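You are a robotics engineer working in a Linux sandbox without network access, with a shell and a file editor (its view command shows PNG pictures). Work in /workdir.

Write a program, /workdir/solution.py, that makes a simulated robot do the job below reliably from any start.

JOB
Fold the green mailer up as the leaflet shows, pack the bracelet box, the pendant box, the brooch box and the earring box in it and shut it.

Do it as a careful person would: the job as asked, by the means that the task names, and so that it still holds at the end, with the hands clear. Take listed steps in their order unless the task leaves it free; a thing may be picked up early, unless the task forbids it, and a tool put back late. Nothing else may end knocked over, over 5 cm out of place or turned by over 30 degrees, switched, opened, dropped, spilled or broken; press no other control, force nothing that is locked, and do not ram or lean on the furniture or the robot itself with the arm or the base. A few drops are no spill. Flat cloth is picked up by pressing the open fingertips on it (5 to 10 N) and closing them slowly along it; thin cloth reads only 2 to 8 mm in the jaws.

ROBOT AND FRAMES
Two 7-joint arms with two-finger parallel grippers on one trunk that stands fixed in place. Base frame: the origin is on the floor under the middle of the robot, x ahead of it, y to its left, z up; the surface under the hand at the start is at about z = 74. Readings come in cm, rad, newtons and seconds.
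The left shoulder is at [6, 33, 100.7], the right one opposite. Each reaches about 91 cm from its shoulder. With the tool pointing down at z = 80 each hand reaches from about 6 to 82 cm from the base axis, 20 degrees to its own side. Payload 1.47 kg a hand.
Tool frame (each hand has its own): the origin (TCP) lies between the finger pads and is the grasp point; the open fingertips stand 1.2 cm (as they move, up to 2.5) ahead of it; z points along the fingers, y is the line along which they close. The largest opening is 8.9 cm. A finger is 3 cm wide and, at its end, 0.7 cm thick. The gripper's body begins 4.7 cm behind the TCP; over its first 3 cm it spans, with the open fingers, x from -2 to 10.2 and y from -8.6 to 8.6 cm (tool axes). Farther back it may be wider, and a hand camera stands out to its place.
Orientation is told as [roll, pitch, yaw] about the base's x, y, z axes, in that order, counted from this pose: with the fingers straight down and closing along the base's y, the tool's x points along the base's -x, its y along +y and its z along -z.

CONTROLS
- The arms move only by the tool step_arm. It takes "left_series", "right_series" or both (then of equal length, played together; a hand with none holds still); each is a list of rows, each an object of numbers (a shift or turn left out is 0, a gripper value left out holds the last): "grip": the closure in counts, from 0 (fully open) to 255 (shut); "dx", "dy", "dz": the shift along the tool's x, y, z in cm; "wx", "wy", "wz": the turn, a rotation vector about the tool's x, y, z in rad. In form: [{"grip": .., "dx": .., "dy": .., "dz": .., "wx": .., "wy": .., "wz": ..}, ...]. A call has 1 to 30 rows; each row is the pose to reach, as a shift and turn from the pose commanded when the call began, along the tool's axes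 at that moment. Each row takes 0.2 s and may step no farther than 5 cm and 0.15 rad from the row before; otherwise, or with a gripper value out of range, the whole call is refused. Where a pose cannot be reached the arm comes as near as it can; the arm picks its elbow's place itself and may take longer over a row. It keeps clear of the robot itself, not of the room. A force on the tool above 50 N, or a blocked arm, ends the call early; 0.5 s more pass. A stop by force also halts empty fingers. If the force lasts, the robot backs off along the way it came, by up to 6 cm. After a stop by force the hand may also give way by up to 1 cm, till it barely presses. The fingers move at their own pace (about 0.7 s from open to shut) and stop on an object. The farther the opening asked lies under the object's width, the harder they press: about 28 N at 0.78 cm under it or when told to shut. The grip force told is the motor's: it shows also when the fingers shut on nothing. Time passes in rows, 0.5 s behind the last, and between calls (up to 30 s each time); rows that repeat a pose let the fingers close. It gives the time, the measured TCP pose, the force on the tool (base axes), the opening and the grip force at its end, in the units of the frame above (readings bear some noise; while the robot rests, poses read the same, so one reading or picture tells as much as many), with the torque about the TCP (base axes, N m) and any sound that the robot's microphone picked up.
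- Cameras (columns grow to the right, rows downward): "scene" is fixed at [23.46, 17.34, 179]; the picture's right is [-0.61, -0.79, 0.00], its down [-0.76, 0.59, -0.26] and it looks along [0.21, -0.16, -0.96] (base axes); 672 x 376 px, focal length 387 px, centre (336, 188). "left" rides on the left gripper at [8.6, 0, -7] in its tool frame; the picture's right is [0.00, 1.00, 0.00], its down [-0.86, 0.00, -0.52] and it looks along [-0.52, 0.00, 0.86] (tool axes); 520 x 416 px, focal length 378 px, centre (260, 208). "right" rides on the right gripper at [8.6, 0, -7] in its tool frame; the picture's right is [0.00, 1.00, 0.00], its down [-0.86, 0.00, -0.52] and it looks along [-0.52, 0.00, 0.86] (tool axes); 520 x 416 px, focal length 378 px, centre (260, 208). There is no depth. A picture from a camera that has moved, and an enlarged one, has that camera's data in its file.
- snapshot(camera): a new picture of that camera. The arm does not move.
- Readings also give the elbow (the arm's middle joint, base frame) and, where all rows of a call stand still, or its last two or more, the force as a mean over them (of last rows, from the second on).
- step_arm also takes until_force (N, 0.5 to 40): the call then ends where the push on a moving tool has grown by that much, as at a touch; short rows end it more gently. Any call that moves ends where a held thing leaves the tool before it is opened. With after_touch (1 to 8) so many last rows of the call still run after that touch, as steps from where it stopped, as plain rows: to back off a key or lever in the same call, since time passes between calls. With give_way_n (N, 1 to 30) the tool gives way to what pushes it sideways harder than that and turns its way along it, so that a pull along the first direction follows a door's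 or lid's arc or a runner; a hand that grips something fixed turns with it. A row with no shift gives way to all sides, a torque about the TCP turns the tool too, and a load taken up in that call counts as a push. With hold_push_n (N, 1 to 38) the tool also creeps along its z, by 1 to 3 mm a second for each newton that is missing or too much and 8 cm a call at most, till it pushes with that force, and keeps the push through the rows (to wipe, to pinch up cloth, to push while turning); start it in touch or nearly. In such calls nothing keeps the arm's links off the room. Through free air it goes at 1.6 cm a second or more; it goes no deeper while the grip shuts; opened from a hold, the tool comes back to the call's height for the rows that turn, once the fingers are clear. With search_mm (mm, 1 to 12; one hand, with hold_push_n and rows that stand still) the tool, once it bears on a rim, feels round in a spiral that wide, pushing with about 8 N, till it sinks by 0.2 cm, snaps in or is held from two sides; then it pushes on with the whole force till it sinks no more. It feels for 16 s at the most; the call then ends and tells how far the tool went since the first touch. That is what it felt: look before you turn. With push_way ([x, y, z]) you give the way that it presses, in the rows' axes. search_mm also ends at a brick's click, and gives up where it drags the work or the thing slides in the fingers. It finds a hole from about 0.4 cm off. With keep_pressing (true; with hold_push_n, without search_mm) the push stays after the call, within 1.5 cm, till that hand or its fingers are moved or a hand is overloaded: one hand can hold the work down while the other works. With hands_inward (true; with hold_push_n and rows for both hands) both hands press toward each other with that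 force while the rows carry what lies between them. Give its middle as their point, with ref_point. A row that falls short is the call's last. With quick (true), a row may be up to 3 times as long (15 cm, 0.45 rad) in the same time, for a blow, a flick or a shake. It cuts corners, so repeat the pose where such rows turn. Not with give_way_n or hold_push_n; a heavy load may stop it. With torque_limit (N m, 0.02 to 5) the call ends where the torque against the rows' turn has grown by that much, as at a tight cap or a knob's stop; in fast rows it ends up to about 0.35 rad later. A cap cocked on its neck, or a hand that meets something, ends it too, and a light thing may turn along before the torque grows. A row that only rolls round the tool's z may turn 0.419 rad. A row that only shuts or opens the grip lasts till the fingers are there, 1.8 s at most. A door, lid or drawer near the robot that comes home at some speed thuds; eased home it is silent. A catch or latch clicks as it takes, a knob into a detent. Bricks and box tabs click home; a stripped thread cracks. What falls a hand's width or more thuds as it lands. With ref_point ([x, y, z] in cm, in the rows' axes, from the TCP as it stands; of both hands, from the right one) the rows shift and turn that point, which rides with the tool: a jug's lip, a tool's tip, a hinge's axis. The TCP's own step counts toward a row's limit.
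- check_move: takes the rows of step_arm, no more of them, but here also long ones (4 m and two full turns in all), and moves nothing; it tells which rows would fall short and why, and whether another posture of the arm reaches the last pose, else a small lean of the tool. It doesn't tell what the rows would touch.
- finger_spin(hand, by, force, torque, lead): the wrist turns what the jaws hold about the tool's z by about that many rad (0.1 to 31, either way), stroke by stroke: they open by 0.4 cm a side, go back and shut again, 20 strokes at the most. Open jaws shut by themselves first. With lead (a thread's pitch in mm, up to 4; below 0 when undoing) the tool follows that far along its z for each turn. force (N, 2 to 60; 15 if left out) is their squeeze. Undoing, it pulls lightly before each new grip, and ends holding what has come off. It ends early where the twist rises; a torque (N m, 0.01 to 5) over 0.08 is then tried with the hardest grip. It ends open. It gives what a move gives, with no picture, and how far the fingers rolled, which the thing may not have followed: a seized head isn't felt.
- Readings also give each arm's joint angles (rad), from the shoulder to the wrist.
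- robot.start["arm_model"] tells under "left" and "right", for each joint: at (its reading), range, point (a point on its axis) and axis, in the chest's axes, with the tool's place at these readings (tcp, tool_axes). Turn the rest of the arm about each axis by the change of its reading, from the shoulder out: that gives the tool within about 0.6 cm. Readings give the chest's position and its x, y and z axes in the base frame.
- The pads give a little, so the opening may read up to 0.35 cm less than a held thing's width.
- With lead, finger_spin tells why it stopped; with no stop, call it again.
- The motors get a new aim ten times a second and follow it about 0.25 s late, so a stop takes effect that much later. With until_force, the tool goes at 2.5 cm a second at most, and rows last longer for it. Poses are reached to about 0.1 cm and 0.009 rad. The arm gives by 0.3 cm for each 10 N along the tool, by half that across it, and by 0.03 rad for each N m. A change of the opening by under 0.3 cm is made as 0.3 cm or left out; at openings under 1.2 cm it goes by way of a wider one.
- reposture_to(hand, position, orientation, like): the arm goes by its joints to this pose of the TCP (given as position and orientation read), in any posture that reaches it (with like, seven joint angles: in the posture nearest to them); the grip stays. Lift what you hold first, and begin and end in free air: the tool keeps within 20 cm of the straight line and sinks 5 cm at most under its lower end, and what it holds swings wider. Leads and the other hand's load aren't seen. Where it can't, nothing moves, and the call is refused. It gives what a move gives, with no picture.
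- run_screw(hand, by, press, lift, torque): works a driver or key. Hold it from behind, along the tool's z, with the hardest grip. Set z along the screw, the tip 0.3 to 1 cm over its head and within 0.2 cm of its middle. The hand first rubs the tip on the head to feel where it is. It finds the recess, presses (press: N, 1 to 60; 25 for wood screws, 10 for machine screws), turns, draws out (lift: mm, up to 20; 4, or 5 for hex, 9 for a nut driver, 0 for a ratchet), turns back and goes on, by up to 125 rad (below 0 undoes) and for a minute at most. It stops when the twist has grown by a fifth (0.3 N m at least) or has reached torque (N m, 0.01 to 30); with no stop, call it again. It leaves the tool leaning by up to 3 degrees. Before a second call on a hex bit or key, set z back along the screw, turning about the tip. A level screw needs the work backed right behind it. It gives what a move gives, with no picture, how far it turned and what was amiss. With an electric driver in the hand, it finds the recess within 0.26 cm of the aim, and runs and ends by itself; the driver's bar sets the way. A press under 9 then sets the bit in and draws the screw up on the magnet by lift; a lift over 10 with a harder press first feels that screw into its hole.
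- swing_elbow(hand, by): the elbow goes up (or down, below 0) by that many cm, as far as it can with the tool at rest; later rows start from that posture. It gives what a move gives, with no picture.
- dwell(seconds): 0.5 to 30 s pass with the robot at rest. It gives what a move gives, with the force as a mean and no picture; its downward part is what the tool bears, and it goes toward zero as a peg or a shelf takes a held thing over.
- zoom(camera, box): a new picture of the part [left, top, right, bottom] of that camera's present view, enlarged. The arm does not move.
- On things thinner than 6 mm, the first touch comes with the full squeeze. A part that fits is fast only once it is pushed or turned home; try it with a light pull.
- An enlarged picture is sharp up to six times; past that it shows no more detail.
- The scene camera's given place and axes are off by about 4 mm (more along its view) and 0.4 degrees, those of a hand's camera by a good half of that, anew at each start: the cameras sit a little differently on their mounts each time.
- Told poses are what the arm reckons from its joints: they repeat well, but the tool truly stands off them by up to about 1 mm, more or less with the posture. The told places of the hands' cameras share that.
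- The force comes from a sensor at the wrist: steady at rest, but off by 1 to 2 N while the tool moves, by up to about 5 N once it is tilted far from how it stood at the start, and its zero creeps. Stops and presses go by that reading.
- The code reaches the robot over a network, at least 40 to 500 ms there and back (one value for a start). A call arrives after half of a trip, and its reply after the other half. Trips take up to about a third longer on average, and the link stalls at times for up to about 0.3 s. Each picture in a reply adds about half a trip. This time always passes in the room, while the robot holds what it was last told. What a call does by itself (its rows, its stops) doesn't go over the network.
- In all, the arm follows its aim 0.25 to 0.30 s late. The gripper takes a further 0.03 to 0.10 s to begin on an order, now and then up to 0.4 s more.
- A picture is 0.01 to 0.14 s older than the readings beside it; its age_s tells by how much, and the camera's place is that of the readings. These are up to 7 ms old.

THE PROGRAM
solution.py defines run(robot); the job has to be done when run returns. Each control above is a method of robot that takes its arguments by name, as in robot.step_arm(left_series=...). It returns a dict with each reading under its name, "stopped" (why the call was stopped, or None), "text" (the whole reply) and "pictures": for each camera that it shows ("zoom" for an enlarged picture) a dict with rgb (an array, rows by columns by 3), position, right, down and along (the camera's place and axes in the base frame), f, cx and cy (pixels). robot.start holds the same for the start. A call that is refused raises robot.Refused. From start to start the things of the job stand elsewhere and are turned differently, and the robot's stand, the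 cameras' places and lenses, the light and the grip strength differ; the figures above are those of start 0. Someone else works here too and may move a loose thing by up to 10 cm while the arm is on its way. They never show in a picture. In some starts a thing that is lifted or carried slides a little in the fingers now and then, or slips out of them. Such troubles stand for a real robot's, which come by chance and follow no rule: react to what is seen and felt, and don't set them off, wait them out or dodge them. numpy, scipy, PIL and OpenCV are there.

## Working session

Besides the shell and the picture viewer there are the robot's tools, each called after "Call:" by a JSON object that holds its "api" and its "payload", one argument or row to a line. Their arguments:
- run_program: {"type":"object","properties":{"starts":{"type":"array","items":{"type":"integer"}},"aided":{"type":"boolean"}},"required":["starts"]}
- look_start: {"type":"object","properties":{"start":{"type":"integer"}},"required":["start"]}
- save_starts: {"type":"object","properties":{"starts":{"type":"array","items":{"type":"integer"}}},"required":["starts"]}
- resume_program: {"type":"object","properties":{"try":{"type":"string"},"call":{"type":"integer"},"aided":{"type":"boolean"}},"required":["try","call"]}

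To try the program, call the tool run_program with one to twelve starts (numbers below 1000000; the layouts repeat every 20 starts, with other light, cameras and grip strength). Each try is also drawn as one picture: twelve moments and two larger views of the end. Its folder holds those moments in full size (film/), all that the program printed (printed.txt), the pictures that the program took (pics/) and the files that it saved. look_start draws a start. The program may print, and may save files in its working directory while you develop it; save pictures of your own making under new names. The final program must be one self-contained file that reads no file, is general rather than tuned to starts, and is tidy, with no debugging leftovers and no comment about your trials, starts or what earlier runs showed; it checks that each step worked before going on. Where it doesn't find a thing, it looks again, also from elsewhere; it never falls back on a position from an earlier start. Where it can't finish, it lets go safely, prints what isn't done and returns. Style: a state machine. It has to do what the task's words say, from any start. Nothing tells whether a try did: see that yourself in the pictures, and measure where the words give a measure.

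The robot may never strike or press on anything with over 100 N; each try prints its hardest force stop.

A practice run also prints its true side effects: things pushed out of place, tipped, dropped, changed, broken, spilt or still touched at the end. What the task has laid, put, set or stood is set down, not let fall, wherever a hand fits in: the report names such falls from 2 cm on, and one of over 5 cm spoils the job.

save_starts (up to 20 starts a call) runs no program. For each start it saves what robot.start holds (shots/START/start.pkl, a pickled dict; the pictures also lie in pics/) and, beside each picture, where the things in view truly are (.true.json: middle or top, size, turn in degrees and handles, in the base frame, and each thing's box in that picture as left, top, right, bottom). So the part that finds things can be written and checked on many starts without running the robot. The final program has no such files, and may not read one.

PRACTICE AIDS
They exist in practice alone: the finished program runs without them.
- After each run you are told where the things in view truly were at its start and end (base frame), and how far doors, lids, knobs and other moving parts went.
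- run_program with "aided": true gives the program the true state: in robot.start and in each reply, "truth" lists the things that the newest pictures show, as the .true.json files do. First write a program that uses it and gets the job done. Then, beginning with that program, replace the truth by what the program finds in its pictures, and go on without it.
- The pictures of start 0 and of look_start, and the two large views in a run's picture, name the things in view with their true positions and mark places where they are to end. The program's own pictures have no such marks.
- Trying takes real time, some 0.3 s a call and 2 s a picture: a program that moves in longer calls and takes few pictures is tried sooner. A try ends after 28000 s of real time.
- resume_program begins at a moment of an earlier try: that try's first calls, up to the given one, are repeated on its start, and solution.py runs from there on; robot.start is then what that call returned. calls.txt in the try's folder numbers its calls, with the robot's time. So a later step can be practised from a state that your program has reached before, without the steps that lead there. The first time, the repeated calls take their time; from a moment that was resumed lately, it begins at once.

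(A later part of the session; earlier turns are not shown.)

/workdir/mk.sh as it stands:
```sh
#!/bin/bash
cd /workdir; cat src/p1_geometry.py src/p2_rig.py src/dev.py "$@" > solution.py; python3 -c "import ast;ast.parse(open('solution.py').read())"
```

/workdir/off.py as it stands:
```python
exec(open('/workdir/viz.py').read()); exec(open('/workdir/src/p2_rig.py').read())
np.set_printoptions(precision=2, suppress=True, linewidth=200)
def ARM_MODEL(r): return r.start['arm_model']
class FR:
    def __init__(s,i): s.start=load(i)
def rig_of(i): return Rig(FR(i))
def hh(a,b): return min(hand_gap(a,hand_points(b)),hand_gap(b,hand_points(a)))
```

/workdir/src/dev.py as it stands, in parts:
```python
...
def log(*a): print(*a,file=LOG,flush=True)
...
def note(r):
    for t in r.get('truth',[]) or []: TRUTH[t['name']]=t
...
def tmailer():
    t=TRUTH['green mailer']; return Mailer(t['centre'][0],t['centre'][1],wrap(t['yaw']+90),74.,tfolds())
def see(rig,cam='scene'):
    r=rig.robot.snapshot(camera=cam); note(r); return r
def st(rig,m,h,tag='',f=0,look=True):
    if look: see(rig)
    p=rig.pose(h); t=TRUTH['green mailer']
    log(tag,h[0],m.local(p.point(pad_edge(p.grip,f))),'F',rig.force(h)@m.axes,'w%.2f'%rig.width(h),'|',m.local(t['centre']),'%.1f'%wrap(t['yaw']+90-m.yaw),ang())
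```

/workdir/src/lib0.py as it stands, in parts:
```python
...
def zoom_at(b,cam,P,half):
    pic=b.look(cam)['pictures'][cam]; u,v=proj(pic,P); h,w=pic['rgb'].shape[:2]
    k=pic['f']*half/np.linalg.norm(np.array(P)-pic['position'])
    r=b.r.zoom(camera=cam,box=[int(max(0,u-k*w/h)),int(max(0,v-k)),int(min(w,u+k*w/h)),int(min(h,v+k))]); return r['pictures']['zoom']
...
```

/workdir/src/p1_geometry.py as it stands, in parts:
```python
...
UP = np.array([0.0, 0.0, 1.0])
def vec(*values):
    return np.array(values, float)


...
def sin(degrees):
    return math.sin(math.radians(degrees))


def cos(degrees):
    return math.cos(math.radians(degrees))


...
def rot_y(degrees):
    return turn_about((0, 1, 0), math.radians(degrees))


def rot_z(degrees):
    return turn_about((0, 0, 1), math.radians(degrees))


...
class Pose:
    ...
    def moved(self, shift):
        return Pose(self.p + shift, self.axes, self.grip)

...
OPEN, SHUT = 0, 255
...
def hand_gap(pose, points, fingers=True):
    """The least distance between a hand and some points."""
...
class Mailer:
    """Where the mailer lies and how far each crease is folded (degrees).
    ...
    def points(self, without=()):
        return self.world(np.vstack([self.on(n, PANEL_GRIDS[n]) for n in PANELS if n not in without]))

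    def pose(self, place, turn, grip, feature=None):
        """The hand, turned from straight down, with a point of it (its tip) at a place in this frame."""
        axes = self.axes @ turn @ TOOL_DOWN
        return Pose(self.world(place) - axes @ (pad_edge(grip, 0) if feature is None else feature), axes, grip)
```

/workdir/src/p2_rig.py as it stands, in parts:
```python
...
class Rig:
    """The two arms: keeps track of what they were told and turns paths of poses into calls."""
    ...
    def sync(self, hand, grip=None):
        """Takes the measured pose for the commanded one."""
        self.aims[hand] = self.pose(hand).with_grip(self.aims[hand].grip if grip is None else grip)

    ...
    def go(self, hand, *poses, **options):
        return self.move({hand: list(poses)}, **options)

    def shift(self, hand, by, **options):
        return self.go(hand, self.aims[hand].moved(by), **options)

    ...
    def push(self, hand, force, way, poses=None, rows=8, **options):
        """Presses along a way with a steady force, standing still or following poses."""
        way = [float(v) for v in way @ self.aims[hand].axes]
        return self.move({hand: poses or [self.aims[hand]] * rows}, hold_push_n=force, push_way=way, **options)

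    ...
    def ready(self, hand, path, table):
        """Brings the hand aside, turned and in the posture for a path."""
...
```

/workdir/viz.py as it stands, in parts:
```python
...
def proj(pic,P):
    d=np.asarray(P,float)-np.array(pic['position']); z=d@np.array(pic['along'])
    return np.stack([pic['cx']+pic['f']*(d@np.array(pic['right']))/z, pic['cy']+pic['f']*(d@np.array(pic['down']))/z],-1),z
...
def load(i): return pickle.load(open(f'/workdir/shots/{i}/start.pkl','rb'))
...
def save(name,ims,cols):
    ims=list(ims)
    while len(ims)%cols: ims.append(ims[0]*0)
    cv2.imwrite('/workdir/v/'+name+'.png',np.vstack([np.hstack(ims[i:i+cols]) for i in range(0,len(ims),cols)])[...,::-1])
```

Call:
{"api": "run_program", "payload": {
  "starts": [18],
  "aided": true
}}

```text
start 18: the program ran to its end; ended at 103 s after 69 calls; force stops 0; side effects: mailer front is still touched; picture: runs/017_start18/film.png
truly, at the start (base frame, cm): green mailer middle [40.9, 2.6, 74.1], turned -90.0 degrees; bracelet box middle [55.2, 19.9, 74.8], turned 167.0 degrees; green mailer inside top [41.3, 2.6, 74.3], turned -90.0 degrees; pendant box middle [33.6, -35.7, 74.8], turned -130.0 degrees; brooch box middle [65.1, -29.6, 74.8], turned 153.0 degrees; earring box middle [62.6, 28.1, 74.8], turned -103.0 degrees; green mailer left wall top middle [40.9, 18.7, 74.1], turned to 0.0 degrees (shut 90.0, open 0.0); green mailer left inner wall middle [41.0, 21.9, 74.1], turned to 0.0 degrees (shut 90.0, open 0.0); green mailer left outer wall middle [40.9, 15.4, 74.1], turned to -0.0 degrees (shut 90.0, open 0.0); green mailer left back ear middle [49.4, 14.6, 74.1], turned to 0.0 degrees (shut 90.0, open 0.0); green mailer left front ear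 middle [32.5, 14.6, 74.1], turned to -0.0 degrees (shut 90.0, open 0.0); green mailer right inner wall middle [40.8, -16.7, 74.1], turned to 0.0 degrees (shut 90.0, open 0.0); green mailer right wall top middle [40.8, -13.5, 74.1], turned to 0.0 degrees (shut 90.0, open 0.0); green mailer left lid wing middle [58.1, 13.4, 74.1], turned to 0.0 degrees (shut 90.0, open 0.0); green mailer right outer wall middle [40.9, -10.2, 74.1], turned to -0.0 degrees (shut 90.0, open 0.0); green mailer back wall middle [49.5, 2.6, 74.1], turned to -0.0 degrees (shut 90.0, open 0.0)
truly, at the end (base frame, cm): green mailer middle [42.6, 2.5, 74.6], turned -90.0 degrees; bracelet box middle [55.2, 19.9, 74.8], turned 167.0 degrees; green mailer inside top [43.0, 2.5, 74.7], turned -90.0 degrees; pendant box middle [33.6, -35.7, 74.8], turned -130.0 degrees; brooch box middle [65.1, -29.6, 74.8], turned 153.0 degrees; earring box middle [62.6, 28.1, 74.8], turned -103.0 degrees; green mailer front wall middle [35.4, 2.5, 77.5], turned to 52.9 degrees (shut 90.0, open 0.0); green mailer right front ear middle [35.5, -9.5, 77.4], turned to 0.0 degrees (shut 90.0, open 0.0); green mailer right outer wall middle [42.7, -10.3, 74.6], turned to 0.5 degrees (shut 90.0, open 0.0); green mailer left front ear middle [35.4, 14.5, 77.4], turned to 0.0 degrees (shut 90.0, open 0.0); green mailer right wall top middle [42.7, -13.6, 74.6], turned to -0.0 degrees (shut 90.0, open 0.0); green mailer back wall middle [51.0, 2.6, 75.4], turned to 28.1 degrees (shut 90.0, open 0.0); green mailer left outer wall middle [42.6, 15.3, 74.6], turned to 0.4 degrees (shut 90.0, open 0.0); green mailer right back ear middle [50.9, -9.4, 75.3], turned to 0.0 degrees (shut 90.0, open 0.0); green mailer right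 inner wall middle [42.7, -16.8, 74.7], turned to -0.0 degrees (shut 90.0, open 0.0); green mailer left wall top middle [42.6, 18.6, 74.6], turned to -0.0 degrees (shut 90.0, open 0.0)
truly, parts that move: green mailer left wall top turns from 90 (shut) to 0 (open) degrees: 0 at the start, 0 to 0 on the way, -0 at the end; green mailer left inner wall turns from 90 (shut) to 0 (open) degrees: 0 at the start, 0 to 0 on the way, 0 at the end; green mailer left outer wall turns from 90 (shut) to 0 (open) degrees: -0 at the start, -0 to 1 on the way, 0.4 at the end; green mailer left back ear turns from 90 (shut) to 0 (open) degrees: 0 at the start, 0 to 0.1 on the way, 0.1 at the end; green mailer left front ear turns from 90 (shut) to 0 (open) degrees: -0 at the start, -0 to -0 on the way, 0 at the end; green mailer right inner wall turns from 90 (shut) to 0 (open) degrees: 0 at the start, 0 to 0 on the way, -0 at the end; green mailer right wall top turns from 90 (shut) to 0 (open) degrees: 0 at the start, 0 to 0 on the way, -0 at the end; green mailer left lid wing turns from 90 (shut) to 0 (open) degrees: 0 at the start, 0 to 0.2 on the way, 0.2 at the end
```

```bash
cd /workdir; d=$(ls -d runs/*|tail -1); echo $d; tail -n +6 $d/log.txt
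```

```text
runs/017_start18
push r [-11.15  -3.06   0.01] F [-6.5 -1.2  4.2] w8.91 | [ 0.4 -0.2  0.2] 0.0 
lift r [-10.64  -3.09   3.52] F [-4.7 -1.1 -0.1] w8.87 | [ 0.6 -0.2  1.2] 0.0 fr=3.8 ba=10.3
lift r [-9.43 -3.08  7.12] F [-5.9 -2.   0.8] w8.87 | [ 0.9 -0.2  2.3] 0.0 fr=6.4 ba=21.7
lift r [-7.42 -2.93 10.47] F [-5.1 -1.5  1.8] w8.87 | [ 1.5 -0.2  3.4] 0.0 fr=6.5 ba=34.3
off r [-12.06  -2.85  10.44] F [-0.2 -0.3  0.1] w8.87 | [ 0.5 -0.2  0.8] 0.0 ba=6.2
hold l [ 9.15 -0.27  0.52] F [-5.6  3.3 27.1] w8.91 | [ 0.5 -0.2  0.8] 0.0 ba=6.2
under r [-10.35  -2.98   0.4 ] F [-0.7 -0.1  0.4] w8.87 | [ 0.5 -0.2  0.8] 0.0 ba=6.3
30 r [-7.76 -2.99  7.73] F [-1.7 -0.3 -0.5] w8.87 | [ 1.2 -0.2  3. ] 0.0 fr=3.2 ba=29.8
55 r [-2.68 -3.04 11.81] F [-1.6  0.  -0.4] w8.87 | [ 2.7 -0.2  4.7] 0.0 fr=4.7 ba=52.0
grasp r [-2.4  -3.02 11.49] F [-1.5 -0.7  0.2] w0.29 | [ 2.7 -0.2  4.7] 0.0 fr=2.3 ba=52.2
24.4 [ 1.07 -0.06 -0.13  2.51 -1.07  0.56  0.26]
65 r [-0.21 -3.01 12.86] F [-3.4 -1.8  1.9] w0.29 | [ 3.6 -0.2  5.2] 0.0 fr=2.1 ba=62.7
75 r [ 1.69 -3.   13.59] F [-3.7 -2.6  4.1] w0.29 | [ 4.3 -0.2  5.5] 0.0 fr=1.9 ba=71.3
68 r [ 0.1  -2.99 12.99] F [-2.4 -1.1  2.9] w0.32 | [ 3.7 -0.2  5.3] 0.0 fr=1.6 ba=64.2
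61 r [-1.42 -2.99 12.16] F [-2.3 -0.3  2.4] w0.32 | [ 3.1 -0.2  5. ] 0.0 ba=57.3
54 r [-2.88 -3.01 11.14] F [-2.3 -0.7  2.3] w0.32 | [ 2.5 -0.2  4.5] 0.0 fr=1.8 ba=50.0
free r [-2.75 -3.   11.06] F [-0.1  0.1  0. ] w0.29 | [ 2.8 -0.2  4.6] 0.0 fr=3.5 ba=46.7
b40 r [-4.81 -2.98  9.35] F [ 0.6 -0.2  1.9] w0.29 | [ 1.5 -0.2  3.7] 0.0 fr=14.1 ba=37.3
b25 r [-6.3  -3.02  6.75] F [ 0.  -0.5  2.6] w0.29 | [ 0.7 -0.2  2.3] 0.0 fr=29.3 ba=28.8
b10 r [-7.12 -2.96  3.93] F [ 1.  -0.2  2.4] w0.29 | [ 0.3 -0.2  0.9] 0.0 fr=44.0 ba=28.7
b0 r [-7.16 -2.91  2.33] F [-2.  -2.  12.1] w0.29 | [ 0.3 -0.2  0.1] 0.0 fr=51.1 ba=28.5
a70 r [-6.54 -2.87  2.72] F [-2.  -1.6 11.6] w0.29 | [ 0.3 -0.1  0.1] 0.0 fr=66.8 ba=28.5
    tq [-0.3  -0.42 -0.22]
a90 r [-5.51 -2.76  2.94] F [-1.5 -2.6 12.4] w0.29 | [ 0.3 -0.1  0.1] 0.0 fr=87.3 ba=28.4
    tq [ 0.1  -0.19  0.08]
a100 r [-5.07 -2.78  2.95] F [-1.7 -1.5 12.4] w0.29 | [ 0.3 -0.1  0.1] 0.0 fr=97.5 ba=28.3
    tq [ 0.   -0.02  0.05]
a106 r [-4.76 -2.79  2.87] F [-1.3 -0.9 11.4] w0.29 | [ 0.2 -0.1  0.1] 0.0 fr=103.7 ba=28.3
    tq [ 0.08 -0.02  0.  ]
a100 r [-5.05 -2.79  2.94] F [-1.1  0.7 10.6] w0.29 | [ 0.2 -0.1  0.1] 0.0 fr=98.0 ba=28.3
    tq [-0.1  -0.02  0.05]
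a95 r [-5.28 -2.79  2.96] F [-1.1 -0.5 12.2] w0.29 | [ 0.2 -0.1  0.1] 0.0 fr=92.9 ba=28.3
    tq [-0.02 -0.08  0.03]
a90 r [-5.52 -2.78  2.94] F [-1.7 -0.7 12.2] w0.29 | [ 0.3 -0.1  0.1] 0.0 fr=87.9 ba=28.3
    tq [ 0.1  -0.05  0.02]
open r [-5.58 -2.78  2.93] F [-0.2 -0.1  0.5] w3.00 | [ 1.7 -0.1  0.6] 0.0 fr=52.9 ba=28.1
wait r [-5.58 -2.78  2.93] F [-0.2 -0.1  0.5] w3.00 | [ 1.7 -0.1  0.6] 0.0 fr=52.9 ba=28.1
wait r [-5.58 -2.78  2.93] F [-0.2 -0.1  0.5] w3.00 | [ 1.7 -0.1  0.6] 0.0 fr=52.9 ba=28.1
```

```bash
cd /workdir; d=$(ls -d runs/*|tail -1); tail -n 22 $d/calls.txt | cut -c1-90; python3 - <<'E'
import pickle
s=pickle.load(open('/workdir/shots/18/start.pkl','rb'))
import json
open('/workdir/src/dev.py','a').write('ARMS_SAVED=%s\n'%json.dumps(s['arm_model']))
print(len(json.dumps(s['arm_model'])))
E
cat > src/e4.py <<'E'
def run(robot):
    note(robot.start); rig=Rig(robot); see(rig); m=Mailer(41.2,2.5,0,74.)
    F,G='right','left'; s=-1; Y=-2.8
    def wall(a,r=2.7,g=255): return m.pose(vec(-5.65,Y,.3)+r*vec(-cos(a),0,sin(a)),rot_y(a-90)@rot_z(90*s),g)
    rig.sync(F,255)
    hold=m.pose((0,15,.75),rot_z(90),OPEN)
    rig.ready(G,[hold.moved(UP*10),hold],74); rig.go(G,hold.moved(UP*10),hold); rig.push(G,20,-UP,keep_pressing=True); st(rig,m,G,'hold')
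    robot.dwell(seconds=30); st(rig,m,F,'held')
    rig.go(F,wall(80),wall(80,2.7,0)); rig.go(F,wall(80,10,0)); st(rig,m,F,'free')
    def tip(a,r,lean): return m.pose(vec(-5.65,Y,.15)+r*vec(-cos(a),0,sin(a))+.6*vec(-sin(a),0,-cos(a)),rot_y(-lean)@rot_z(90*s),255)
    rig.go(F,tip(30,9,45)); rig.go(F,tip(30,4.5,45))
    for top in (120,140,160,175):
        rig.go(F,*[tip(a,4.5,45-max(0,a-90)*.5) for a in range(40,top+1,5)]); st(rig,m,F,top)
        rig.go(F,*[tip(a,4.5,45-max(0,a-90)*.5) for a in range(top,39,-5)]); st(rig,m,F,'back')
    robot.dwell(seconds=30); st(rig,m,F,'wait')
E
./mk.sh src/e4.py
```

```text
48 50.4 s step_arm
49 50.5 s snapshot
50 51.9 s step_arm
51 51.9 s snapshot
52 53.6 s step_arm
53 53.6 s snapshot
54 54.8 s step_arm
55 54.9 s snapshot
56 55.9 s step_arm
57 55.9 s snapshot
58 57.0 s step_arm
59 57.0 s snapshot
60 58.0 s step_arm
61 58.1 s snapshot
62 59.1 s step_arm
63 59.1 s snapshot
64 61.6 s step_arm
65 61.7 s snapshot
66 82.2 s dwell
67 82.3 s snapshot
68 102.9 s dwell
69 102.9 s snapshot
1514
```

Call:
{"api": "resume_program", "payload": {
  "try": "runs/017_start18",
  "call": 57,
  "aided": true
}}

```text
start 18: the program crashed; ended at 56 s after 0 calls; force stops 0; side effects: mailer front is still touched; picture: runs/018_start18/film.png
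truly, at the start (base frame, cm): green mailer middle [40.9, 2.6, 74.1], turned -90.0 degrees; bracelet box middle [55.2, 19.9, 74.8], turned 167.0 degrees; green mailer inside top [41.3, 2.6, 74.3], turned -90.0 degrees; pendant box middle [33.6, -35.7, 74.8], turned -130.0 degrees; brooch box middle [65.1, -29.6, 74.8], turned 153.0 degrees; earring box middle [62.6, 28.1, 74.8], turned -103.0 degrees; green mailer left wall top middle [40.9, 18.7, 74.1], turned to 0.0 degrees (shut 90.0, open 0.0); green mailer left inner wall middle [41.0, 21.9, 74.1], turned to 0.0 degrees (shut 90.0, open 0.0); green mailer left outer wall middle [40.9, 15.4, 74.1], turned to -0.0 degrees (shut 90.0, open 0.0); green mailer left back ear middle [49.4, 14.6, 74.1], turned to 0.0 degrees (shut 90.0, open 0.0); green mailer left front ear middle [32.5, 14.6, 74.1], turned to -0.0 degrees (shut 90.0, open 0.0); green mailer right inner wall middle [40.8, -16.7, 74.1], turned to 0.0 degrees (shut 90.0, open 0.0); green mailer right wall top middle [40.8, -13.5, 74.1], turned to 0.0 degrees (shut 90.0, open 0.0); green mailer left lid wing middle [58.1, 13.4, 74.1], turned to 0.0 degrees (shut 90.0, open 0.0); green mailer right outer wall middle [40.9, -10.2, 74.1], turned to -0.0 degrees (shut 90.0, open 0.0); green mailer back wall middle [49.5, 2.6, 74.1], turned to -0.0 degrees (shut 90.0, open 0.0)
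truly, at the end (base frame, cm): green mailer middle [41.1, 2.5, 74.1], turned -90.0 degrees; bracelet box middle [55.2, 19.9, 74.8], turned 167.0 degrees; green mailer inside top [41.5, 2.5, 74.3], turned -90.0 degrees; pendant box middle [33.6, -35.7, 74.8], turned -130.0 degrees; brooch box middle [65.1, -29.6, 74.8], turned 153.0 degrees; earring box middle [62.6, 28.1, 74.8], turned -103.0 degrees; green mailer front wall middle [36.2, 2.5, 77.0], turned to 103.7 degrees (shut 90.0, open 0.0); green mailer right outer wall middle [41.2, -10.3, 74.2], turned to 0.7 degrees (shut 90.0, open 0.0); green mailer back wall middle [49.4, 2.6, 75.6], turned to 28.3 degrees (shut 90.0, open 0.0); green mailer left front ear middle [36.1, 14.5, 76.9], turned to 0.0 degrees (shut 90.0, open 0.0); green mailer right back ear middle [49.3, -9.4, 75.5], turned to 0.0 degrees (shut 90.0, open 0.0); green mailer left outer wall middle [41.1, 15.3, 74.2], turned to 0.6 degrees (shut 90.0, open 0.0); green mailer left back ear middle [49.3, 14.5, 75.5], turned to 0.1 degrees (shut 90.0, open 0.0); green mailer left wall top middle [41.1, 18.6, 74.2], turned to -0.0 degrees (shut 90.0, open 0.0); green mailer lid middle [56.8, 2.6, 79.6], turned to 0.2 degrees (shut 90.0, open 0.0); green mailer right lid wing middle [56.9, -8.3, 79.6], turned to 0.1 degrees (shut 90.0, open 0.0)
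truly, parts that move: green mailer left wall top turns from 90 (shut) to 0 (open) degrees: 0 at the start, 0 to 0 on the way, -0 at the end; green mailer left inner wall turns from 90 (shut) to 0 (open) degrees: 0 at the start, 0 to 0 on the way, 0 at the end; green mailer left outer wall turns from 90 (shut) to 0 (open) degrees: -0 at the start, -0 to 1 on the way, 0.6 at the end; green mailer left back ear turns from 90 (shut) to 0 (open) degrees: 0 at the start, 0 to 0.1 on the way, 0.1 at the end; green mailer left front ear turns from 90 (shut) to 0 (open) degrees: -0 at the start, -0 to -0 on the way, 0 at the end; green mailer right inner wall turns from 90 (shut) to 0 (open) degrees: 0 at the start, 0 to 0 on the way, -0 at the end; green mailer right wall top turns from 90 (shut) to 0 (open) degrees: 0 at the start, 0 to 0 on the way, -0 at the end; green mailer left lid wing turns from 90 (shut) to 0 (open) degrees: 0 at the start, 0 to 0.2 on the way, 0.2 at the end
ule>
          ~~~~~~~~~~~~~~^^^^^^^^^^^^^^^
  File "<frozen runpy>", line 294, in run_path
  File "<frozen runpy>", line 98, in _run_module_code
  File "<frozen runpy>", line 88, in _run_code
  File "solution.py", line 498, in <module>
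    ARMS_SAVED={"left": {"at": [0.67858, -0.31538, -0.26128, 2.10853, -0.08221, 1.33902, -2.69322], "range": [[-3.05433, 3.05433], [-2.02458, 2.05949], [-3.05433, 3.05433], [-0.05236, 3.15905], [-3.05433, 3.05433], [-1.65806, 3.10669], [-3.05433, 3.05433]], "point": [[6.0, 33.0, 0.0], [6.0, 33.0, 0.0], [-1.07, 38.7, 27.85], [3.53, 36.73, 29.43], [35.44, 22.08, 29.08], [35.44, 22.08, 29.08], [42.29, 18.78, 19.38]], "axis": [[0.0, 0.0, -1.0], [0.6277, 0.7784, 0.0], [0.2415, -0.1947, -0.9507], [0.4152, 0.9062, -0.0801], [-0.877, 0.4221, 0.2296], [0.4337, 0.9011, -0.0002], [0.0, 0.0002, 1.0]], "slides": [false, false, false, false, false, false, false], "tcp": [42.29, 18.78, 4.4], "tool_axes": [[-1.0, 0.0001, 0.0], [0.0001, 1.0, -0.0002], [0.0, -0.0002, -1.0]]}, "right": {"at": [1.39731, -0.5517, -0.79203, 2.04151, -0.3831, 1.51268, -2.43264], "range": [[-3.05433, 3.05433], [-2.02458, 2.05949], [-3.05433, 3.05433], [-0.05236, 3.15905], [-3.05433, 3.05433], [-1.65806, 3.10669], [-3.05433, 3.05433]], "point": [[6.0, -33.0, 0.0], [6.0, -33.0, 0.0], [3.35, -48.13, 24.95], [7.57, -45.68, 26.89], [35.73, -25.35, 32.07], [35.73, -25.35, 32.07], [41.5, -20.4, 22.37]], "axis": [[0.0, 0.0, 1.0], [-0.985, 0.1726, 0.0], [-0.0905, -0.5162, 0.8517], [-0.5872, 0.7183, 0.3731], [0.7579, 0.6498, -0.0582], [-0.6509, 0.7592, -0.0002], [0.0, -0.0002, -1.0]], "slides": [false, false, false, false, false, false, false], "tcp": [41.5, -20.41, 7.39], "tool_axes": [[-1.0, 0.0003, 0.0], [0.0003, 1.0, -0.0002], [0.0, -0.0002, -1.0]]}}
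                                                                                                                                                                                                                                                                                                                                                                                                                                                                                                                                                                                                                                ^^^^^
NameError: name 'false' is not defined. Did you mean: 'False'?
```

```bash
cd /workdir; d=$(ls -d runs/*|tail -1); echo $d; cat $d/log.txt
```

```text
runs/018_start18
```

```bash
cd /workdir; sed -i '/^ARMS_SAVED/s/false/False/g' src/dev.py; ./mk.sh src/e4.py
```

```text
(no output)
```

Call:
{"api": "resume_program", "payload": {
  "try": "runs/017_start18",
  "call": 57,
  "aided": true
}}

```text
start 18: the program ran to its end; ended at 178 s after 35 calls; force stops 1, the hardest at 61 N; side effects: none; picture: runs/019_start18/film.png
truly, at the start (base frame, cm): green mailer middle [40.9, 2.6, 74.1], turned -90.0 degrees; bracelet box middle [55.2, 19.9, 74.8], turned 167.0 degrees; green mailer inside top [41.3, 2.6, 74.3], turned -90.0 degrees; pendant box middle [33.6, -35.7, 74.8], turned -130.0 degrees; brooch box middle [65.1, -29.6, 74.8], turned 153.0 degrees; earring box middle [62.6, 28.1, 74.8], turned -103.0 degrees; green mailer left wall top middle [40.9, 18.7, 74.1], turned to 0.0 degrees (shut 90.0, open 0.0); green mailer left inner wall middle [41.0, 21.9, 74.1], turned to 0.0 degrees (shut 90.0, open 0.0); green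 mailer left outer wall middle [40.9, 15.4, 74.1], turned to -0.0 degrees (shut 90.0, open 0.0); green mailer left back ear middle [49.4, 14.6, 74.1], turned to 0.0 degrees (shut 90.0, open 0.0); green mailer left front ear middle [32.5, 14.6, 74.1], turned to -0.0 degrees (shut 90.0, open 0.0); green mailer right inner wall middle [40.8, -16.7, 74.1], turned to 0.0 degrees (shut 90.0, open 0.0); green mailer right wall top middle [40.8, -13.5, 74.1], turned to 0.0 degrees (shut 90.0, open 0.0); green mailer left lid wing middle [58.1, 13.4, 74.1], turned to 0.0 degrees (shut 90.0, open 0.0); green mailer right outer wall middle [40.9, -10.2, 74.1], turned to -0.0 degrees (shut 90.0, open 0.0); green mailer back wall middle [49.5, 2.6, 74.1], turned to -0.0 degrees (shut 90.0, open 0.0)
truly, at the end (base frame, cm): green mailer middle [49.3, 3.7, 74.2], turned -68.0 degrees; bracelet box middle [55.6, 20.9, 74.8], turned 157.0 degrees; green mailer inside top [49.7, 3.9, 74.3], turned -68.0 degrees; pendant box middle [33.6, -35.7, 74.8], turned -130.0 degrees; brooch box middle [65.1, -29.6, 74.8], turned 153.0 degrees; earring box middle [62.6, 28.1, 74.8], turned -103.0 degrees; green mailer left outer wall middle [44.4, 15.6, 74.2], turned to 0.0 degrees (shut 90.0, open 0.0); green mailer left front ear middle [38.2, 12.1, 76.6], turned to 7.4 degrees (shut 90.0, open 0.0); green mailer left back ear middle [52.2, 17.9, 75.5], turned to 3.3 degrees (shut 90.0, open 0.0); green mailer front wall middle [42.4, 0.9, 76.5], turned to 52.3 degrees (shut 90.0, open 0.0); green mailer back wall middle [57.0, 6.9, 75.5], turned to 26.6 degrees (shut 90.0, open 0.0); green mailer left lid wing middle [59.9, 19.9, 79.3], turned to 0.2 degrees (shut 90.0, open 0.0); green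 mailer right front ear middle [47.1, -10.2, 76.4], turned to 0.0 degrees (shut 90.0, open 0.0); green mailer lid middle [64.0, 9.8, 79.2], turned to -0.3 degrees (shut 90.0, open 0.0); green mailer right outer wall middle [54.2, -8.1, 74.2], turned to 0.0 degrees (shut 90.0, open 0.0); green mailer right wall top middle [55.5, -11.1, 74.2], turned to -0.0 degrees (shut 90.0, open 0.0)
truly, parts that move: green mailer left wall top turns from 90 (shut) to 0 (open) degrees: 0 at the start, 0 to 1.3 on the way, 1.2 at the end; green mailer left inner wall turns from 90 (shut) to 0 (open) degrees: 0 at the start, 0 to 0 on the way, 0 at the end; green mailer left outer wall turns from 90 (shut) to 0 (open) degrees: -0 at the start, -0.1 to 0.6 on the way, 0 at the end; green mailer left back ear turns from 90 (shut) to 0 (open) degrees: 0 at the start, 0 to 3.5 on the way, 3.3 at the end; green mailer left front ear turns from 90 (shut) to 0 (open) degrees: -0 at the start, -0 to 7.9 on the way, 7.4 at the end; green mailer right inner wall turns from 90 (shut) to 0 (open) degrees: 0 at the start, 0 to 0 on the way, 0 at the end; green mailer right wall top turns from 90 (shut) to 0 (open) degrees: 0 at the start, 0 to 0 on the way, -0 at the end; green mailer left lid wing turns from 90 (shut) to 0 (open) degrees: 0 at the start, 0 to 0.2 on the way, 0.2 at the end
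```

```bash
cd /workdir; d=$(ls -d runs/*|tail -1); echo $d; cat $d/log.txt
```

```text
runs/019_start18
   STOP step_arm stopped in row 9 (left hand): the force on the tool passed its limit at 61 N (the readings are from after the 
hold l [ 0.83 14.57  3.14] F [-1.9  3.6 19.5] w9.01 | [ 0.  -0.1  0.2] 0.0 fr=105.0 ba=28.0 Lfe=5.9
held r [-5.01 -2.86  2.82] F [1.6 0.2 1.7] w0.29 | [ 0.  -0.1  0.2] 0.0 fr=104.8 ba=28.0 Lfe=7.5
free r [-7.34 -2.77 10.02] F [-0.5 -0.1 -0.1] w8.87 | [ 0.4 -0.2  0.2] 1.0 fr=60.6 ba=27.6 Lfe=7.8
120 r [-3.99 -2.9   4.2 ] F [-0.3  0.   0.2] w0.00 | [4.5 0.8 0.1] 16.0 fr=60.7 ba=27.4 Lfe=6.3
back r [-9.62 -2.99  2.58] F [-0.3 -0.3  0.1] w0.00 | [4.5 0.7 0.1] 16.0 fr=60.6 ba=27.4 Lfe=6.7
140 r [-2.72 -2.97  3.31] F [-0.3  0.   0. ] w0.00 | [6.8 1.1 0.1] 20.0 fr=49.0 ba=26.7 Lfe=7.4 Lbe=3.4
back r [-9.64 -2.97  2.55] F [-0.2 -0.2  0. ] w0.00 | [6.8 1.1 0.1] 20.0 fr=49.0 ba=26.7 Lfe=7.4 Lbe=3.4
160 r [-1.71 -3.03  2.13] F [ 0.5 -0.1 -0.5] w0.00 | [7.6 1.1 0.2] 22.0 fr=51.2 ba=26.7 Lfe=7.4 Lbe=3.4
back r [-9.63 -2.97  2.54] F [ 0.  -0.1  0. ] w0.00 | [7.6 1.1 0.2] 22.0 fr=51.2 ba=26.7 Lfe=7.4 Lbe=3.4
175 r [-1.42 -2.93  0.95] F [-1.4 -0.2  0.4] w0.00 | [8.1 1.2 0.2] 22.0 fr=52.3 ba=26.6 Lfe=7.4 Lbe=3.5
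back r [-9.62 -3.    2.6 ] F [ 0.1  0.  -0.2] w0.00 | [8.1 1.2 0.2] 22.0 fr=52.3 ba=26.6 Lfe=7.4 Lbe=3.3
wait r [-9.62 -3.    2.6 ] F [ 0.1  0.  -0.2] w0.00 | [8.1 1.2 0.2] 22.0 fr=52.3 ba=26.6 Lfe=7.4 Lbe=3.3
```

```bash
cd /workdir; cat > src/e4.py <<'E'
def run(robot):
    note(robot.start); rig=Rig(robot); see(rig); m=Mailer(41.2,2.5,0,74.,{'front':104,'back':28})
    F,G='right','left'; s=-1; Y=-2.8
    def wall(a,r=2.7,g=255): return m.pose(vec(-5.65,Y,.3)+r*vec(-cos(a),0,sin(a)),rot_y(a-90)@rot_z(90*s),g)
    rig.sync(F,255)
    hold=m.pose((0,19.3,.75),rot_z(-90),40)
    log('gap',hand_gap(hold,m.points([('inner',1),('top',1),('outer',1)])))
    rig.ready(G,[hold.moved(UP*10),hold],74); rig.go(G,hold.moved(UP*10),hold); rig.push(G,30,-UP,keep_pressing=True); st(rig,m,G,'hold')
    rig.go(F,wall(80),wall(60),wall(60,2.7,100)); rig.go(F,wall(60,10,100)); st(rig,m,F,'free')
    def tip(a,r,lean): return m.pose(vec(-5.65,Y,.15)+r*vec(-cos(a),0,sin(a))+.5*vec(-sin(a),0,-cos(a)),rot_y(-lean)@rot_z(90*s),255)
    rig.go(F,tip(20,10,45)); rig.go(F,tip(20,4.3,45))
    for top,wait in ((105,0),(105,30),(105,30),(120,0),(140,0),(160,0),(175,0),(175,20)):
        rig.go(F,*[tip(a,4.3,45-max(0,a-90)*.5) for a in np.linspace(40,top,10)])
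        if wait: robot.dwell(seconds=wait)
        st(rig,m,F,top)
        rig.go(F,*[tip(a,4.3,45-max(0,a-90)*.5) for a in np.linspace(top,30,10)]); st(rig,m,F,'  back')
    robot.dwell(seconds=30); st(rig,m,F,'wait')
E
./mk.sh src/e4.py
```

```text
(no output)
```

Call:
{"api": "resume_program", "payload": {
  "try": "runs/017_start18",
  "call": 57,
  "aided": true
}}

```text
start 18: the program ran to its end; ended at 232 s after 48 calls; force stops 0; side effects: mailer left inner is still touched; picture: runs/020_start18/film.png
truly, at the start (base frame, cm): green mailer middle [40.9, 2.6, 74.1], turned -90.0 degrees; bracelet box middle [55.2, 19.9, 74.8], turned 167.0 degrees; green mailer inside top [41.3, 2.6, 74.3], turned -90.0 degrees; pendant box middle [33.6, -35.7, 74.8], turned -130.0 degrees; brooch box middle [65.1, -29.6, 74.8], turned 153.0 degrees; earring box middle [62.6, 28.1, 74.8], turned -103.0 degrees; green mailer left wall top middle [40.9, 18.7, 74.1], turned to 0.0 degrees (shut 90.0, open 0.0); green mailer left inner wall middle [41.0, 21.9, 74.1], turned to 0.0 degrees (shut 90.0, open 0.0); green mailer left outer wall middle [40.9, 15.4, 74.1], turned to -0.0 degrees (shut 90.0, open 0.0); green mailer left back ear middle [49.4, 14.6, 74.1], turned to 0.0 degrees (shut 90.0, open 0.0); green mailer left front ear middle [32.5, 14.6, 74.1], turned to -0.0 degrees (shut 90.0, open 0.0); green mailer right inner wall middle [40.8, -16.7, 74.1], turned to 0.0 degrees (shut 90.0, open 0.0); green mailer right wall top middle [40.8, -13.5, 74.1], turned to 0.0 degrees (shut 90.0, open 0.0); green mailer left lid wing middle [58.1, 13.4, 74.1], turned to 0.0 degrees (shut 90.0, open 0.0); green mailer right outer wall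 middle [40.9, -10.2, 74.1], turned to -0.0 degrees (shut 90.0, open 0.0); green mailer back wall middle [49.5, 2.6, 74.1], turned to -0.0 degrees (shut 90.0, open 0.0)
truly, at the end (base frame, cm): green mailer middle [43.2, 2.7, 74.2], turned -86.0 degrees; bracelet box middle [55.2, 19.9, 74.8], turned 167.0 degrees; green mailer inside top [43.6, 2.7, 74.3], turned -86.0 degrees; pendant box middle [33.6, -35.7, 74.8], turned -130.0 degrees; brooch box middle [65.1, -29.6, 74.8], turned 153.0 degrees; earring box middle [62.6, 28.1, 74.8], turned -103.0 degrees; green mailer left inner wall middle [41.7, 21.9, 74.1], turned to 0.3 degrees (shut 90.0, open 0.0); green mailer left wall top middle [42.0, 18.7, 74.1], turned to -0.2 degrees (shut 90.0, open 0.0); green mailer left outer wall middle [42.2, 15.5, 74.2], turned to -0.0 degrees (shut 90.0, open 0.0); green mailer front wall middle [37.6, 2.3, 77.1], turned to 90.3 degrees (shut 90.0, open 0.0); green mailer left front ear middle [35.8, 14.0, 77.0], turned to -19.8 degrees (shut 90.0, open 0.0); green mailer left back ear middle [50.4, 15.3, 75.5], turned to 0.1 degrees (shut 90.0, open 0.0); green mailer right front ear middle [37.6, -9.6, 77.0], turned to -19.8 degrees (shut 90.0, open 0.0); green mailer right outer wall middle [44.2, -10.1, 74.2], turned to 0.0 degrees (shut 90.0, open 0.0); green mailer left lid wing middle [58.1, 14.7, 79.6], turned to 0.2 degrees (shut 90.0, open 0.0); green mailer right wall top middle [44.4, -13.4, 74.2], turned to 0.0 degrees (shut 90.0, open 0.0)
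truly, parts that move: green mailer left wall top turns from 90 (shut) to 0 (open) degrees: 0 at the start, -0.3 to 0 on the way, -0.2 at the end; green mailer left inner wall turns from 90 (shut) to 0 (open) degrees: 0 at the start, 0 to 0.4 on the way, 0.3 at the end; green mailer left outer wall turns from 90 (shut) to 0 (open) degrees: -0 at the start, -0.1 to 0.6 on the way, -0 at the end; green mailer left back ear turns from 90 (shut) to 0 (open) degrees: 0 at the start, 0 to 0.1 on the way, 0.1 at the end; green mailer left front ear turns from 90 (shut) to 0 (open) degrees: -0 at the start, -40.7 to -0 on the way, -19.8 at the end; green mailer right inner wall turns from 90 (shut) to 0 (open) degrees: 0 at the start, 0 to 0 on the way, 0 at the end; green mailer right wall top turns from 90 (shut) to 0 (open) degrees: 0 at the start, 0 to 0 on the way, 0 at the end; green mailer left lid wing turns from 90 (shut) to 0 (open) degrees: 0 at the start, 0 to 0.2 on the way, 0.2 at the end
```

```bash
cd /workdir; d=$(ls -d runs/*|tail -1); echo $d; cat $d/log.txt
```

```text
runs/020_start18
gap 2.9821879038854644
hold l [ 0.26 19.34  0.24] F [-6.3  5.  30. ] w7.96 | [-0.1  0.   0.2] 0.0 fr=103.7 ba=28.3
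free r [-10.83  -3.01   8.31] F [-0.5 -0.3  0.3] w5.36 | [0.1 0.  0.2] 0.0 fr=59.0 ba=28.3
105 r [-5.41 -2.97  3.86] F [-3.2  0.  -0.4] w0.00 | [0.2 0.  0.2] 1.0 fr=98.5 ba=28.3
  back r [-9.92 -2.92  1.34] F [-0.2 -0.3  0.3] w0.00 | [0.2 0.  0.2] 1.0 fr=60.1 ba=28.3
105 r [-5.34 -2.95  3.89] F [-2.8  0.  -0.2] w0.00 | [0.3 0.  0.2] 1.0 fr=97.7 ba=28.3
  back r [-10.    -2.94   1.39] F [-0.2 -0.2 -0.1] w0.00 | [0.3 0.  0.2] 1.0 fr=60.1 ba=28.3
105 r [-5.39 -2.93  3.86] F [-2.1 -0.2  0. ] w0.00 | [0.4 0.  0.2] 1.0 fr=96.6 ba=28.3
  back r [-9.93 -2.91  1.38] F [-0.1 -0.2 -0.1] w0.00 | [0.4 0.  0.2] 1.0 fr=60.1 ba=28.3
120 r [-4.27 -2.88  3.65] F [-3.   1.3  0.3] w0.00 | [0.6 0.  0.2] 1.0 fr=109.4 ba=28.3
  back r [-9.94 -2.98  1.44] F [ 0.  -0.1  0.4] w0.00 | [0.6 0.  0.2] 1.0 fr=61.5 ba=28.3
140 r [-3.06 -2.83  2.89] F [-3.8  0.1  2.1] w0.00 | [0.7 0.  0.2] 2.0 fr=130.0 ba=28.3
  back r [-9.96 -2.93  1.36] F [-0.2 -0.1 -0.1] w0.00 | [0.7 0.  0.2] 2.0 fr=67.2 ba=28.3
160 r [-2.05 -2.82  2.37] F [-6.6 -3.8 15.2] w0.00 | [1.2 0.  0.1] 3.0 fr=140.0 ba=28.2 Lfe=-5.3 Rfe=-5.0
  back r [-9.97 -2.94  1.41] F [-0.3 -0.1 -0.2] w0.00 | [1.2 0.  0.2] 3.0 fr=73.9 ba=28.2
175 r [-1.38 -2.66  2.02] F [-7.1 -7.1 27.7] w0.00 | [1.9 0.2 0.1] 4.0 fr=143.3 ba=28.1 Lfe=-11.6 Rfe=-11.2
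  back r [-9.93 -2.95  1.34] F [-0.4 -0.2  0.1] w0.00 | [1.9 0.2 0.2] 4.0 fr=79.8 ba=28.1 Lfe=-2.7 Rfe=-2.7
175 r [-1.92 -2.73  1.69] F [-14.2  -7.2  27. ] w0.00 | [2.  0.2 0.1] 4.0 fr=151.5 ba=28.0 Lfe=-40.7 Rfe=-8.1
  back r [-9.93 -3.02  1.31] F [-0.5 -0.1  0.2] w0.00 | [2.  0.2 0.2] 4.0 fr=90.3 ba=28.0 Lfe=-19.8 Rfe=-19.8
wait r [-9.93 -3.02  1.31] F [-0.5 -0.1  0.2] w0.00 | [2.  0.2 0.2] 4.0 fr=90.3 ba=28.0 Lfe=-19.8 Rfe=-19.8
```

```bash
cd /workdir
cat > src/e5.py <<'E'
def run(robot):
    note(robot.start); rig=Rig(robot); see(rig); m=tmailer()
    F,G='right','left'; s=-1
    rig.sync(F,255); rig.shift(F,UP*10-m.axes[:,0]*3)
    T=rot_z(90*s)
    def tip(a,r=3.6):
        d=vec(sin(a),s*cos(a),0); n=vec(-cos(a),s*sin(a),0)
        sup=1.2*abs(n[1])+.3*abs(n[0])+.4
        c=vec(-5.65,s*9.49,3.3)+r*d+n*.15+vec(.3*np.sign(n[0])*min(1,abs(n[0])*4),1.2*np.sign(n[1])*min(1,abs(n[1])*4),0)+n*.4
        return m.pose(c,T,255)
    rig.go(F,tip(-50).moved(UP*8),tip(-50))
    for top in (90,120,135,150,165,175):
        rig.go(F,*[tip(a) for a in np.linspace(-10,top,14)]); st(rig,m,F,top)
        rig.go(F,*[tip(a) for a in np.linspace(top,-10,14)]); st(rig,m,F,'  back')
E
./mk.sh src/e5.py; tail -n 1 runs/020*/calls.txt
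```

```text
105 231.5 s snapshot
```

Call:
{"api": "resume_program", "payload": {
  "try": "runs/020_start18",
  "call": 105,
  "aided": true
}}

```text
start 18: the program ran to its end; ended at 278 s after 27 calls; force stops 0; side effects: mailer left inner is still touched; picture: runs/021_start18/film.png
truly, at the start (base frame, cm): green mailer middle [40.9, 2.6, 74.1], turned -90.0 degrees; bracelet box middle [55.2, 19.9, 74.8], turned 167.0 degrees; green mailer inside top [41.3, 2.6, 74.3], turned -90.0 degrees; pendant box middle [33.6, -35.7, 74.8], turned -130.0 degrees; brooch box middle [65.1, -29.6, 74.8], turned 153.0 degrees; earring box middle [62.6, 28.1, 74.8], turned -103.0 degrees; green mailer left wall top middle [40.9, 18.7, 74.1], turned to 0.0 degrees (shut 90.0, open 0.0); green mailer left inner wall middle [41.0, 21.9, 74.1], turned to 0.0 degrees (shut 90.0, open 0.0); green mailer left outer wall middle [40.9, 15.4, 74.1], turned to -0.0 degrees (shut 90.0, open 0.0); green mailer left back ear middle [49.4, 14.6, 74.1], turned to 0.0 degrees (shut 90.0, open 0.0); green mailer left front ear middle [32.5, 14.6, 74.1], turned to -0.0 degrees (shut 90.0, open 0.0); green mailer right inner wall middle [40.8, -16.7, 74.1], turned to 0.0 degrees (shut 90.0, open 0.0); green mailer right wall top middle [40.8, -13.5, 74.1], turned to 0.0 degrees (shut 90.0, open 0.0); green mailer left lid wing middle [58.1, 13.4, 74.1], turned to 0.0 degrees (shut 90.0, open 0.0); green mailer right outer wall middle [40.9, -10.2, 74.1], turned to -0.0 degrees (shut 90.0, open 0.0); green mailer back wall middle [49.5, 2.6, 74.1], turned to -0.0 degrees (shut 90.0, open 0.0)
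truly, at the end (base frame, cm): green mailer middle [46.8, 3.6, 74.1], turned -76.0 degrees; bracelet box middle [55.4, 20.7, 74.8], turned 161.0 degrees; green mailer inside top [47.1, 3.7, 74.3], turned -76.0 degrees; pendant box middle [33.6, -35.7, 74.8], turned -130.0 degrees; brooch box middle [65.1, -29.6, 74.8], turned 153.0 degrees; earring box middle [62.6, 28.1, 74.8], turned -103.0 degrees; green mailer left inner wall middle [42.0, 22.3, 74.1], turned to 0.1 degrees (shut 90.0, open 0.0); green mailer left wall top middle [42.8, 19.2, 74.1], turned to -0.1 degrees (shut 90.0, open 0.0); green mailer left outer wall middle [43.6, 16.0, 74.2], turned to 0.0 degrees (shut 90.0, open 0.0); green mailer right front ear middle [44.4, -9.4, 77.0], turned to 2.7 degrees (shut 90.0, open 0.0); green mailer left front ear middle [37.5, 13.5, 77.0], turned to -19.7 degrees (shut 90.0, open 0.0); green mailer left back ear middle [51.6, 17.2, 75.5], turned to 1.9 degrees (shut 90.0, open 0.0); green mailer front wall middle [41.3, 2.2, 77.1], turned to 90.3 degrees (shut 90.0, open 0.0); green mailer right outer wall middle [49.9, -8.8, 74.2], turned to 0.0 degrees (shut 90.0, open 0.0); green mailer right wall top middle [50.7, -12.0, 74.2], turned to 1.2 degrees (shut 90.0, open 0.0); green mailer right inner wall middle [51.5, -15.1, 74.3], turned to 1.2 degrees (shut 90.0, open 0.0)
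truly, parts that move: green mailer left wall top turns from 90 (shut) to 0 (open) degrees: 0 at the start, -0.3 to 0 on the way, -0.1 at the end; green mailer left inner wall turns from 90 (shut) to 0 (open) degrees: 0 at the start, 0 to 0.4 on the way, 0.1 at the end; green mailer left outer wall turns from 90 (shut) to 0 (open) degrees: -0 at the start, -0.1 to 0.8 on the way, 0 at the end; green mailer left back ear turns from 90 (shut) to 0 (open) degrees: 0 at the start, 0 to 2 on the way, 1.9 at the end; green mailer left front ear turns from 90 (shut) to 0 (open) degrees: -0 at the start, -40.7 to -0 on the way, -19.7 at the end; green mailer right inner wall turns from 90 (shut) to 0 (open) degrees: 0 at the start, 0 to 1.3 on the way, 1.2 at the end; green mailer right wall top turns from 90 (shut) to 0 (open) degrees: 0 at the start, 0 to 1.7 on the way, 1.2 at the end; green mailer left lid wing turns from 90 (shut) to 0 (open) degrees: 0 at the start, 0 to 0.2 on the way, 0.2 at the end
```

```bash
cd /workdir; d=$(ls -d runs/*|tail -1); echo $d; cat $d/log.txt
```

```text
runs/021_start18
90 r [ -2.12 -11.2    3.34] F [-2.06 -0.76  0.9 ] w0.00 | [1.62 0.29 0.3 ] 5.0 fr=121.3 ba=27.9 Lfe=-19.8 Rfe=7.5 Ro=-3.3 Rt=1.7
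  back r [ -7.11 -12.06   3.32] F [-0.31 -0.08  0.2 ] w0.00 | [1.72 0.28 0.1 ] 5.0 fr=90.3 ba=27.9 Lfe=-19.8 Rfe=7.5
120 r [-1.93 -9.33  3.33] F [-1.38  0.3   0.4 ] w0.00 | [2.84 0.5  0.1 ] 8.0 fr=104.5 ba=27.9 Lfe=-19.7 Lbe=1.8 Rfe=7.5
  back r [ -7.15 -12.17   3.25] F [-0.4   0.03  0.5 ] w0.00 | [2.94 0.5  0.1 ] 8.0 fr=90.3 ba=27.9 Lfe=-19.7 Lbe=1.7 Rfe=2.8
135 r [-2.35 -8.56  3.3 ] F [-0.48  0.23  0.2 ] w0.00 | [3.15 0.58 0.1 ] 9.0 fr=94.8 ba=27.9 Lfe=-19.7 Lbe=1.9 Rfe=2.8
  back r [ -7.04 -12.13   3.28] F [-0.4   0.03  0.1 ] w0.00 | [3.35 0.57 0.2 ] 10.0 fr=90.3 ba=27.9 Lfe=-19.7 Lbe=1.9 Rfe=2.7
150 r [-3.04 -7.93  3.32] F [-0.31 -0.08  0.4 ] w0.00 | [3.45 0.66 0.1 ] 10.0 fr=90.3 ba=27.8 Lfe=-19.7 Lbe=2.0 Rfe=2.7
  back r [ -7.08 -12.09   3.29] F [-0.48  0.33  0.3 ] w0.00 | [3.55 0.65 0.2 ] 10.0 fr=90.3 ba=27.8 Lfe=-19.7 Lbe=2.0 Rfe=2.7
165 r [-3.82 -7.39  3.29] F [-0.41 -0.07  0.2 ] w0.00 | [3.55 0.65 0.1 ] 10.0 fr=90.3 ba=27.8 Lfe=-19.7 Lbe=2.0 Rfe=2.7
  back r [ -7.09 -12.11   3.28] F [-0.01 -0.2   0.3 ] w0.00 | [3.55 0.65 0.1 ] 10.0 fr=90.3 ba=27.8 Lfe=-19.7 Lbe=2.0 Rfe=2.7
175 r [-4.46 -6.44  3.26] F [-0.19  0.11  0.1 ] w0.00 | [3.55 0.65 0.1 ] 10.0 fr=90.3 ba=27.8 Lfe=-19.7 Lbe=1.9 Rfe=2.7
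  back r [ -7.1  -12.17   3.34] F [-0.21 -0.09  0.2 ] w0.00 | [3.65 0.65 0.1 ] 10.0 fr=90.3 ba=27.8 Lfe=-19.7 Lbe=1.9 Rfe=2.7
```

```bash
cd /workdir
python3 - <<'E'
exec(open('/workdir/off.py').read())
ims=[]
for i in range(20):
    p=load(i)['pictures']['scene']; k=2.6
    xs=100-np.arange(int(90*k))/k; ys=58-np.arange(int(116*k))/k
    X,Y=np.meshgrid(xs,ys,indexing='ij'); uv,z=proj(p,np.stack([X,Y,X*0+74],-1))
    im=cv2.remap(p['rgb'],uv[...,0].astype('f4'),uv[...,1].astype('f4'),1)
    for x in (20,40,60,80): cv2.line(im,(0,int((100-x)*k)),(12,int((100-x)*k)),(255,0,0)); cv2.circle(im,(int(58*k),int((100-x)*k)),2,(255,0,0),-1)
    cv2.putText(im,str(i),(4,14),0,.5,(255,0,0),2); ims.append(im)
save('a',ims,5)
E
```

```text
(no output)
```

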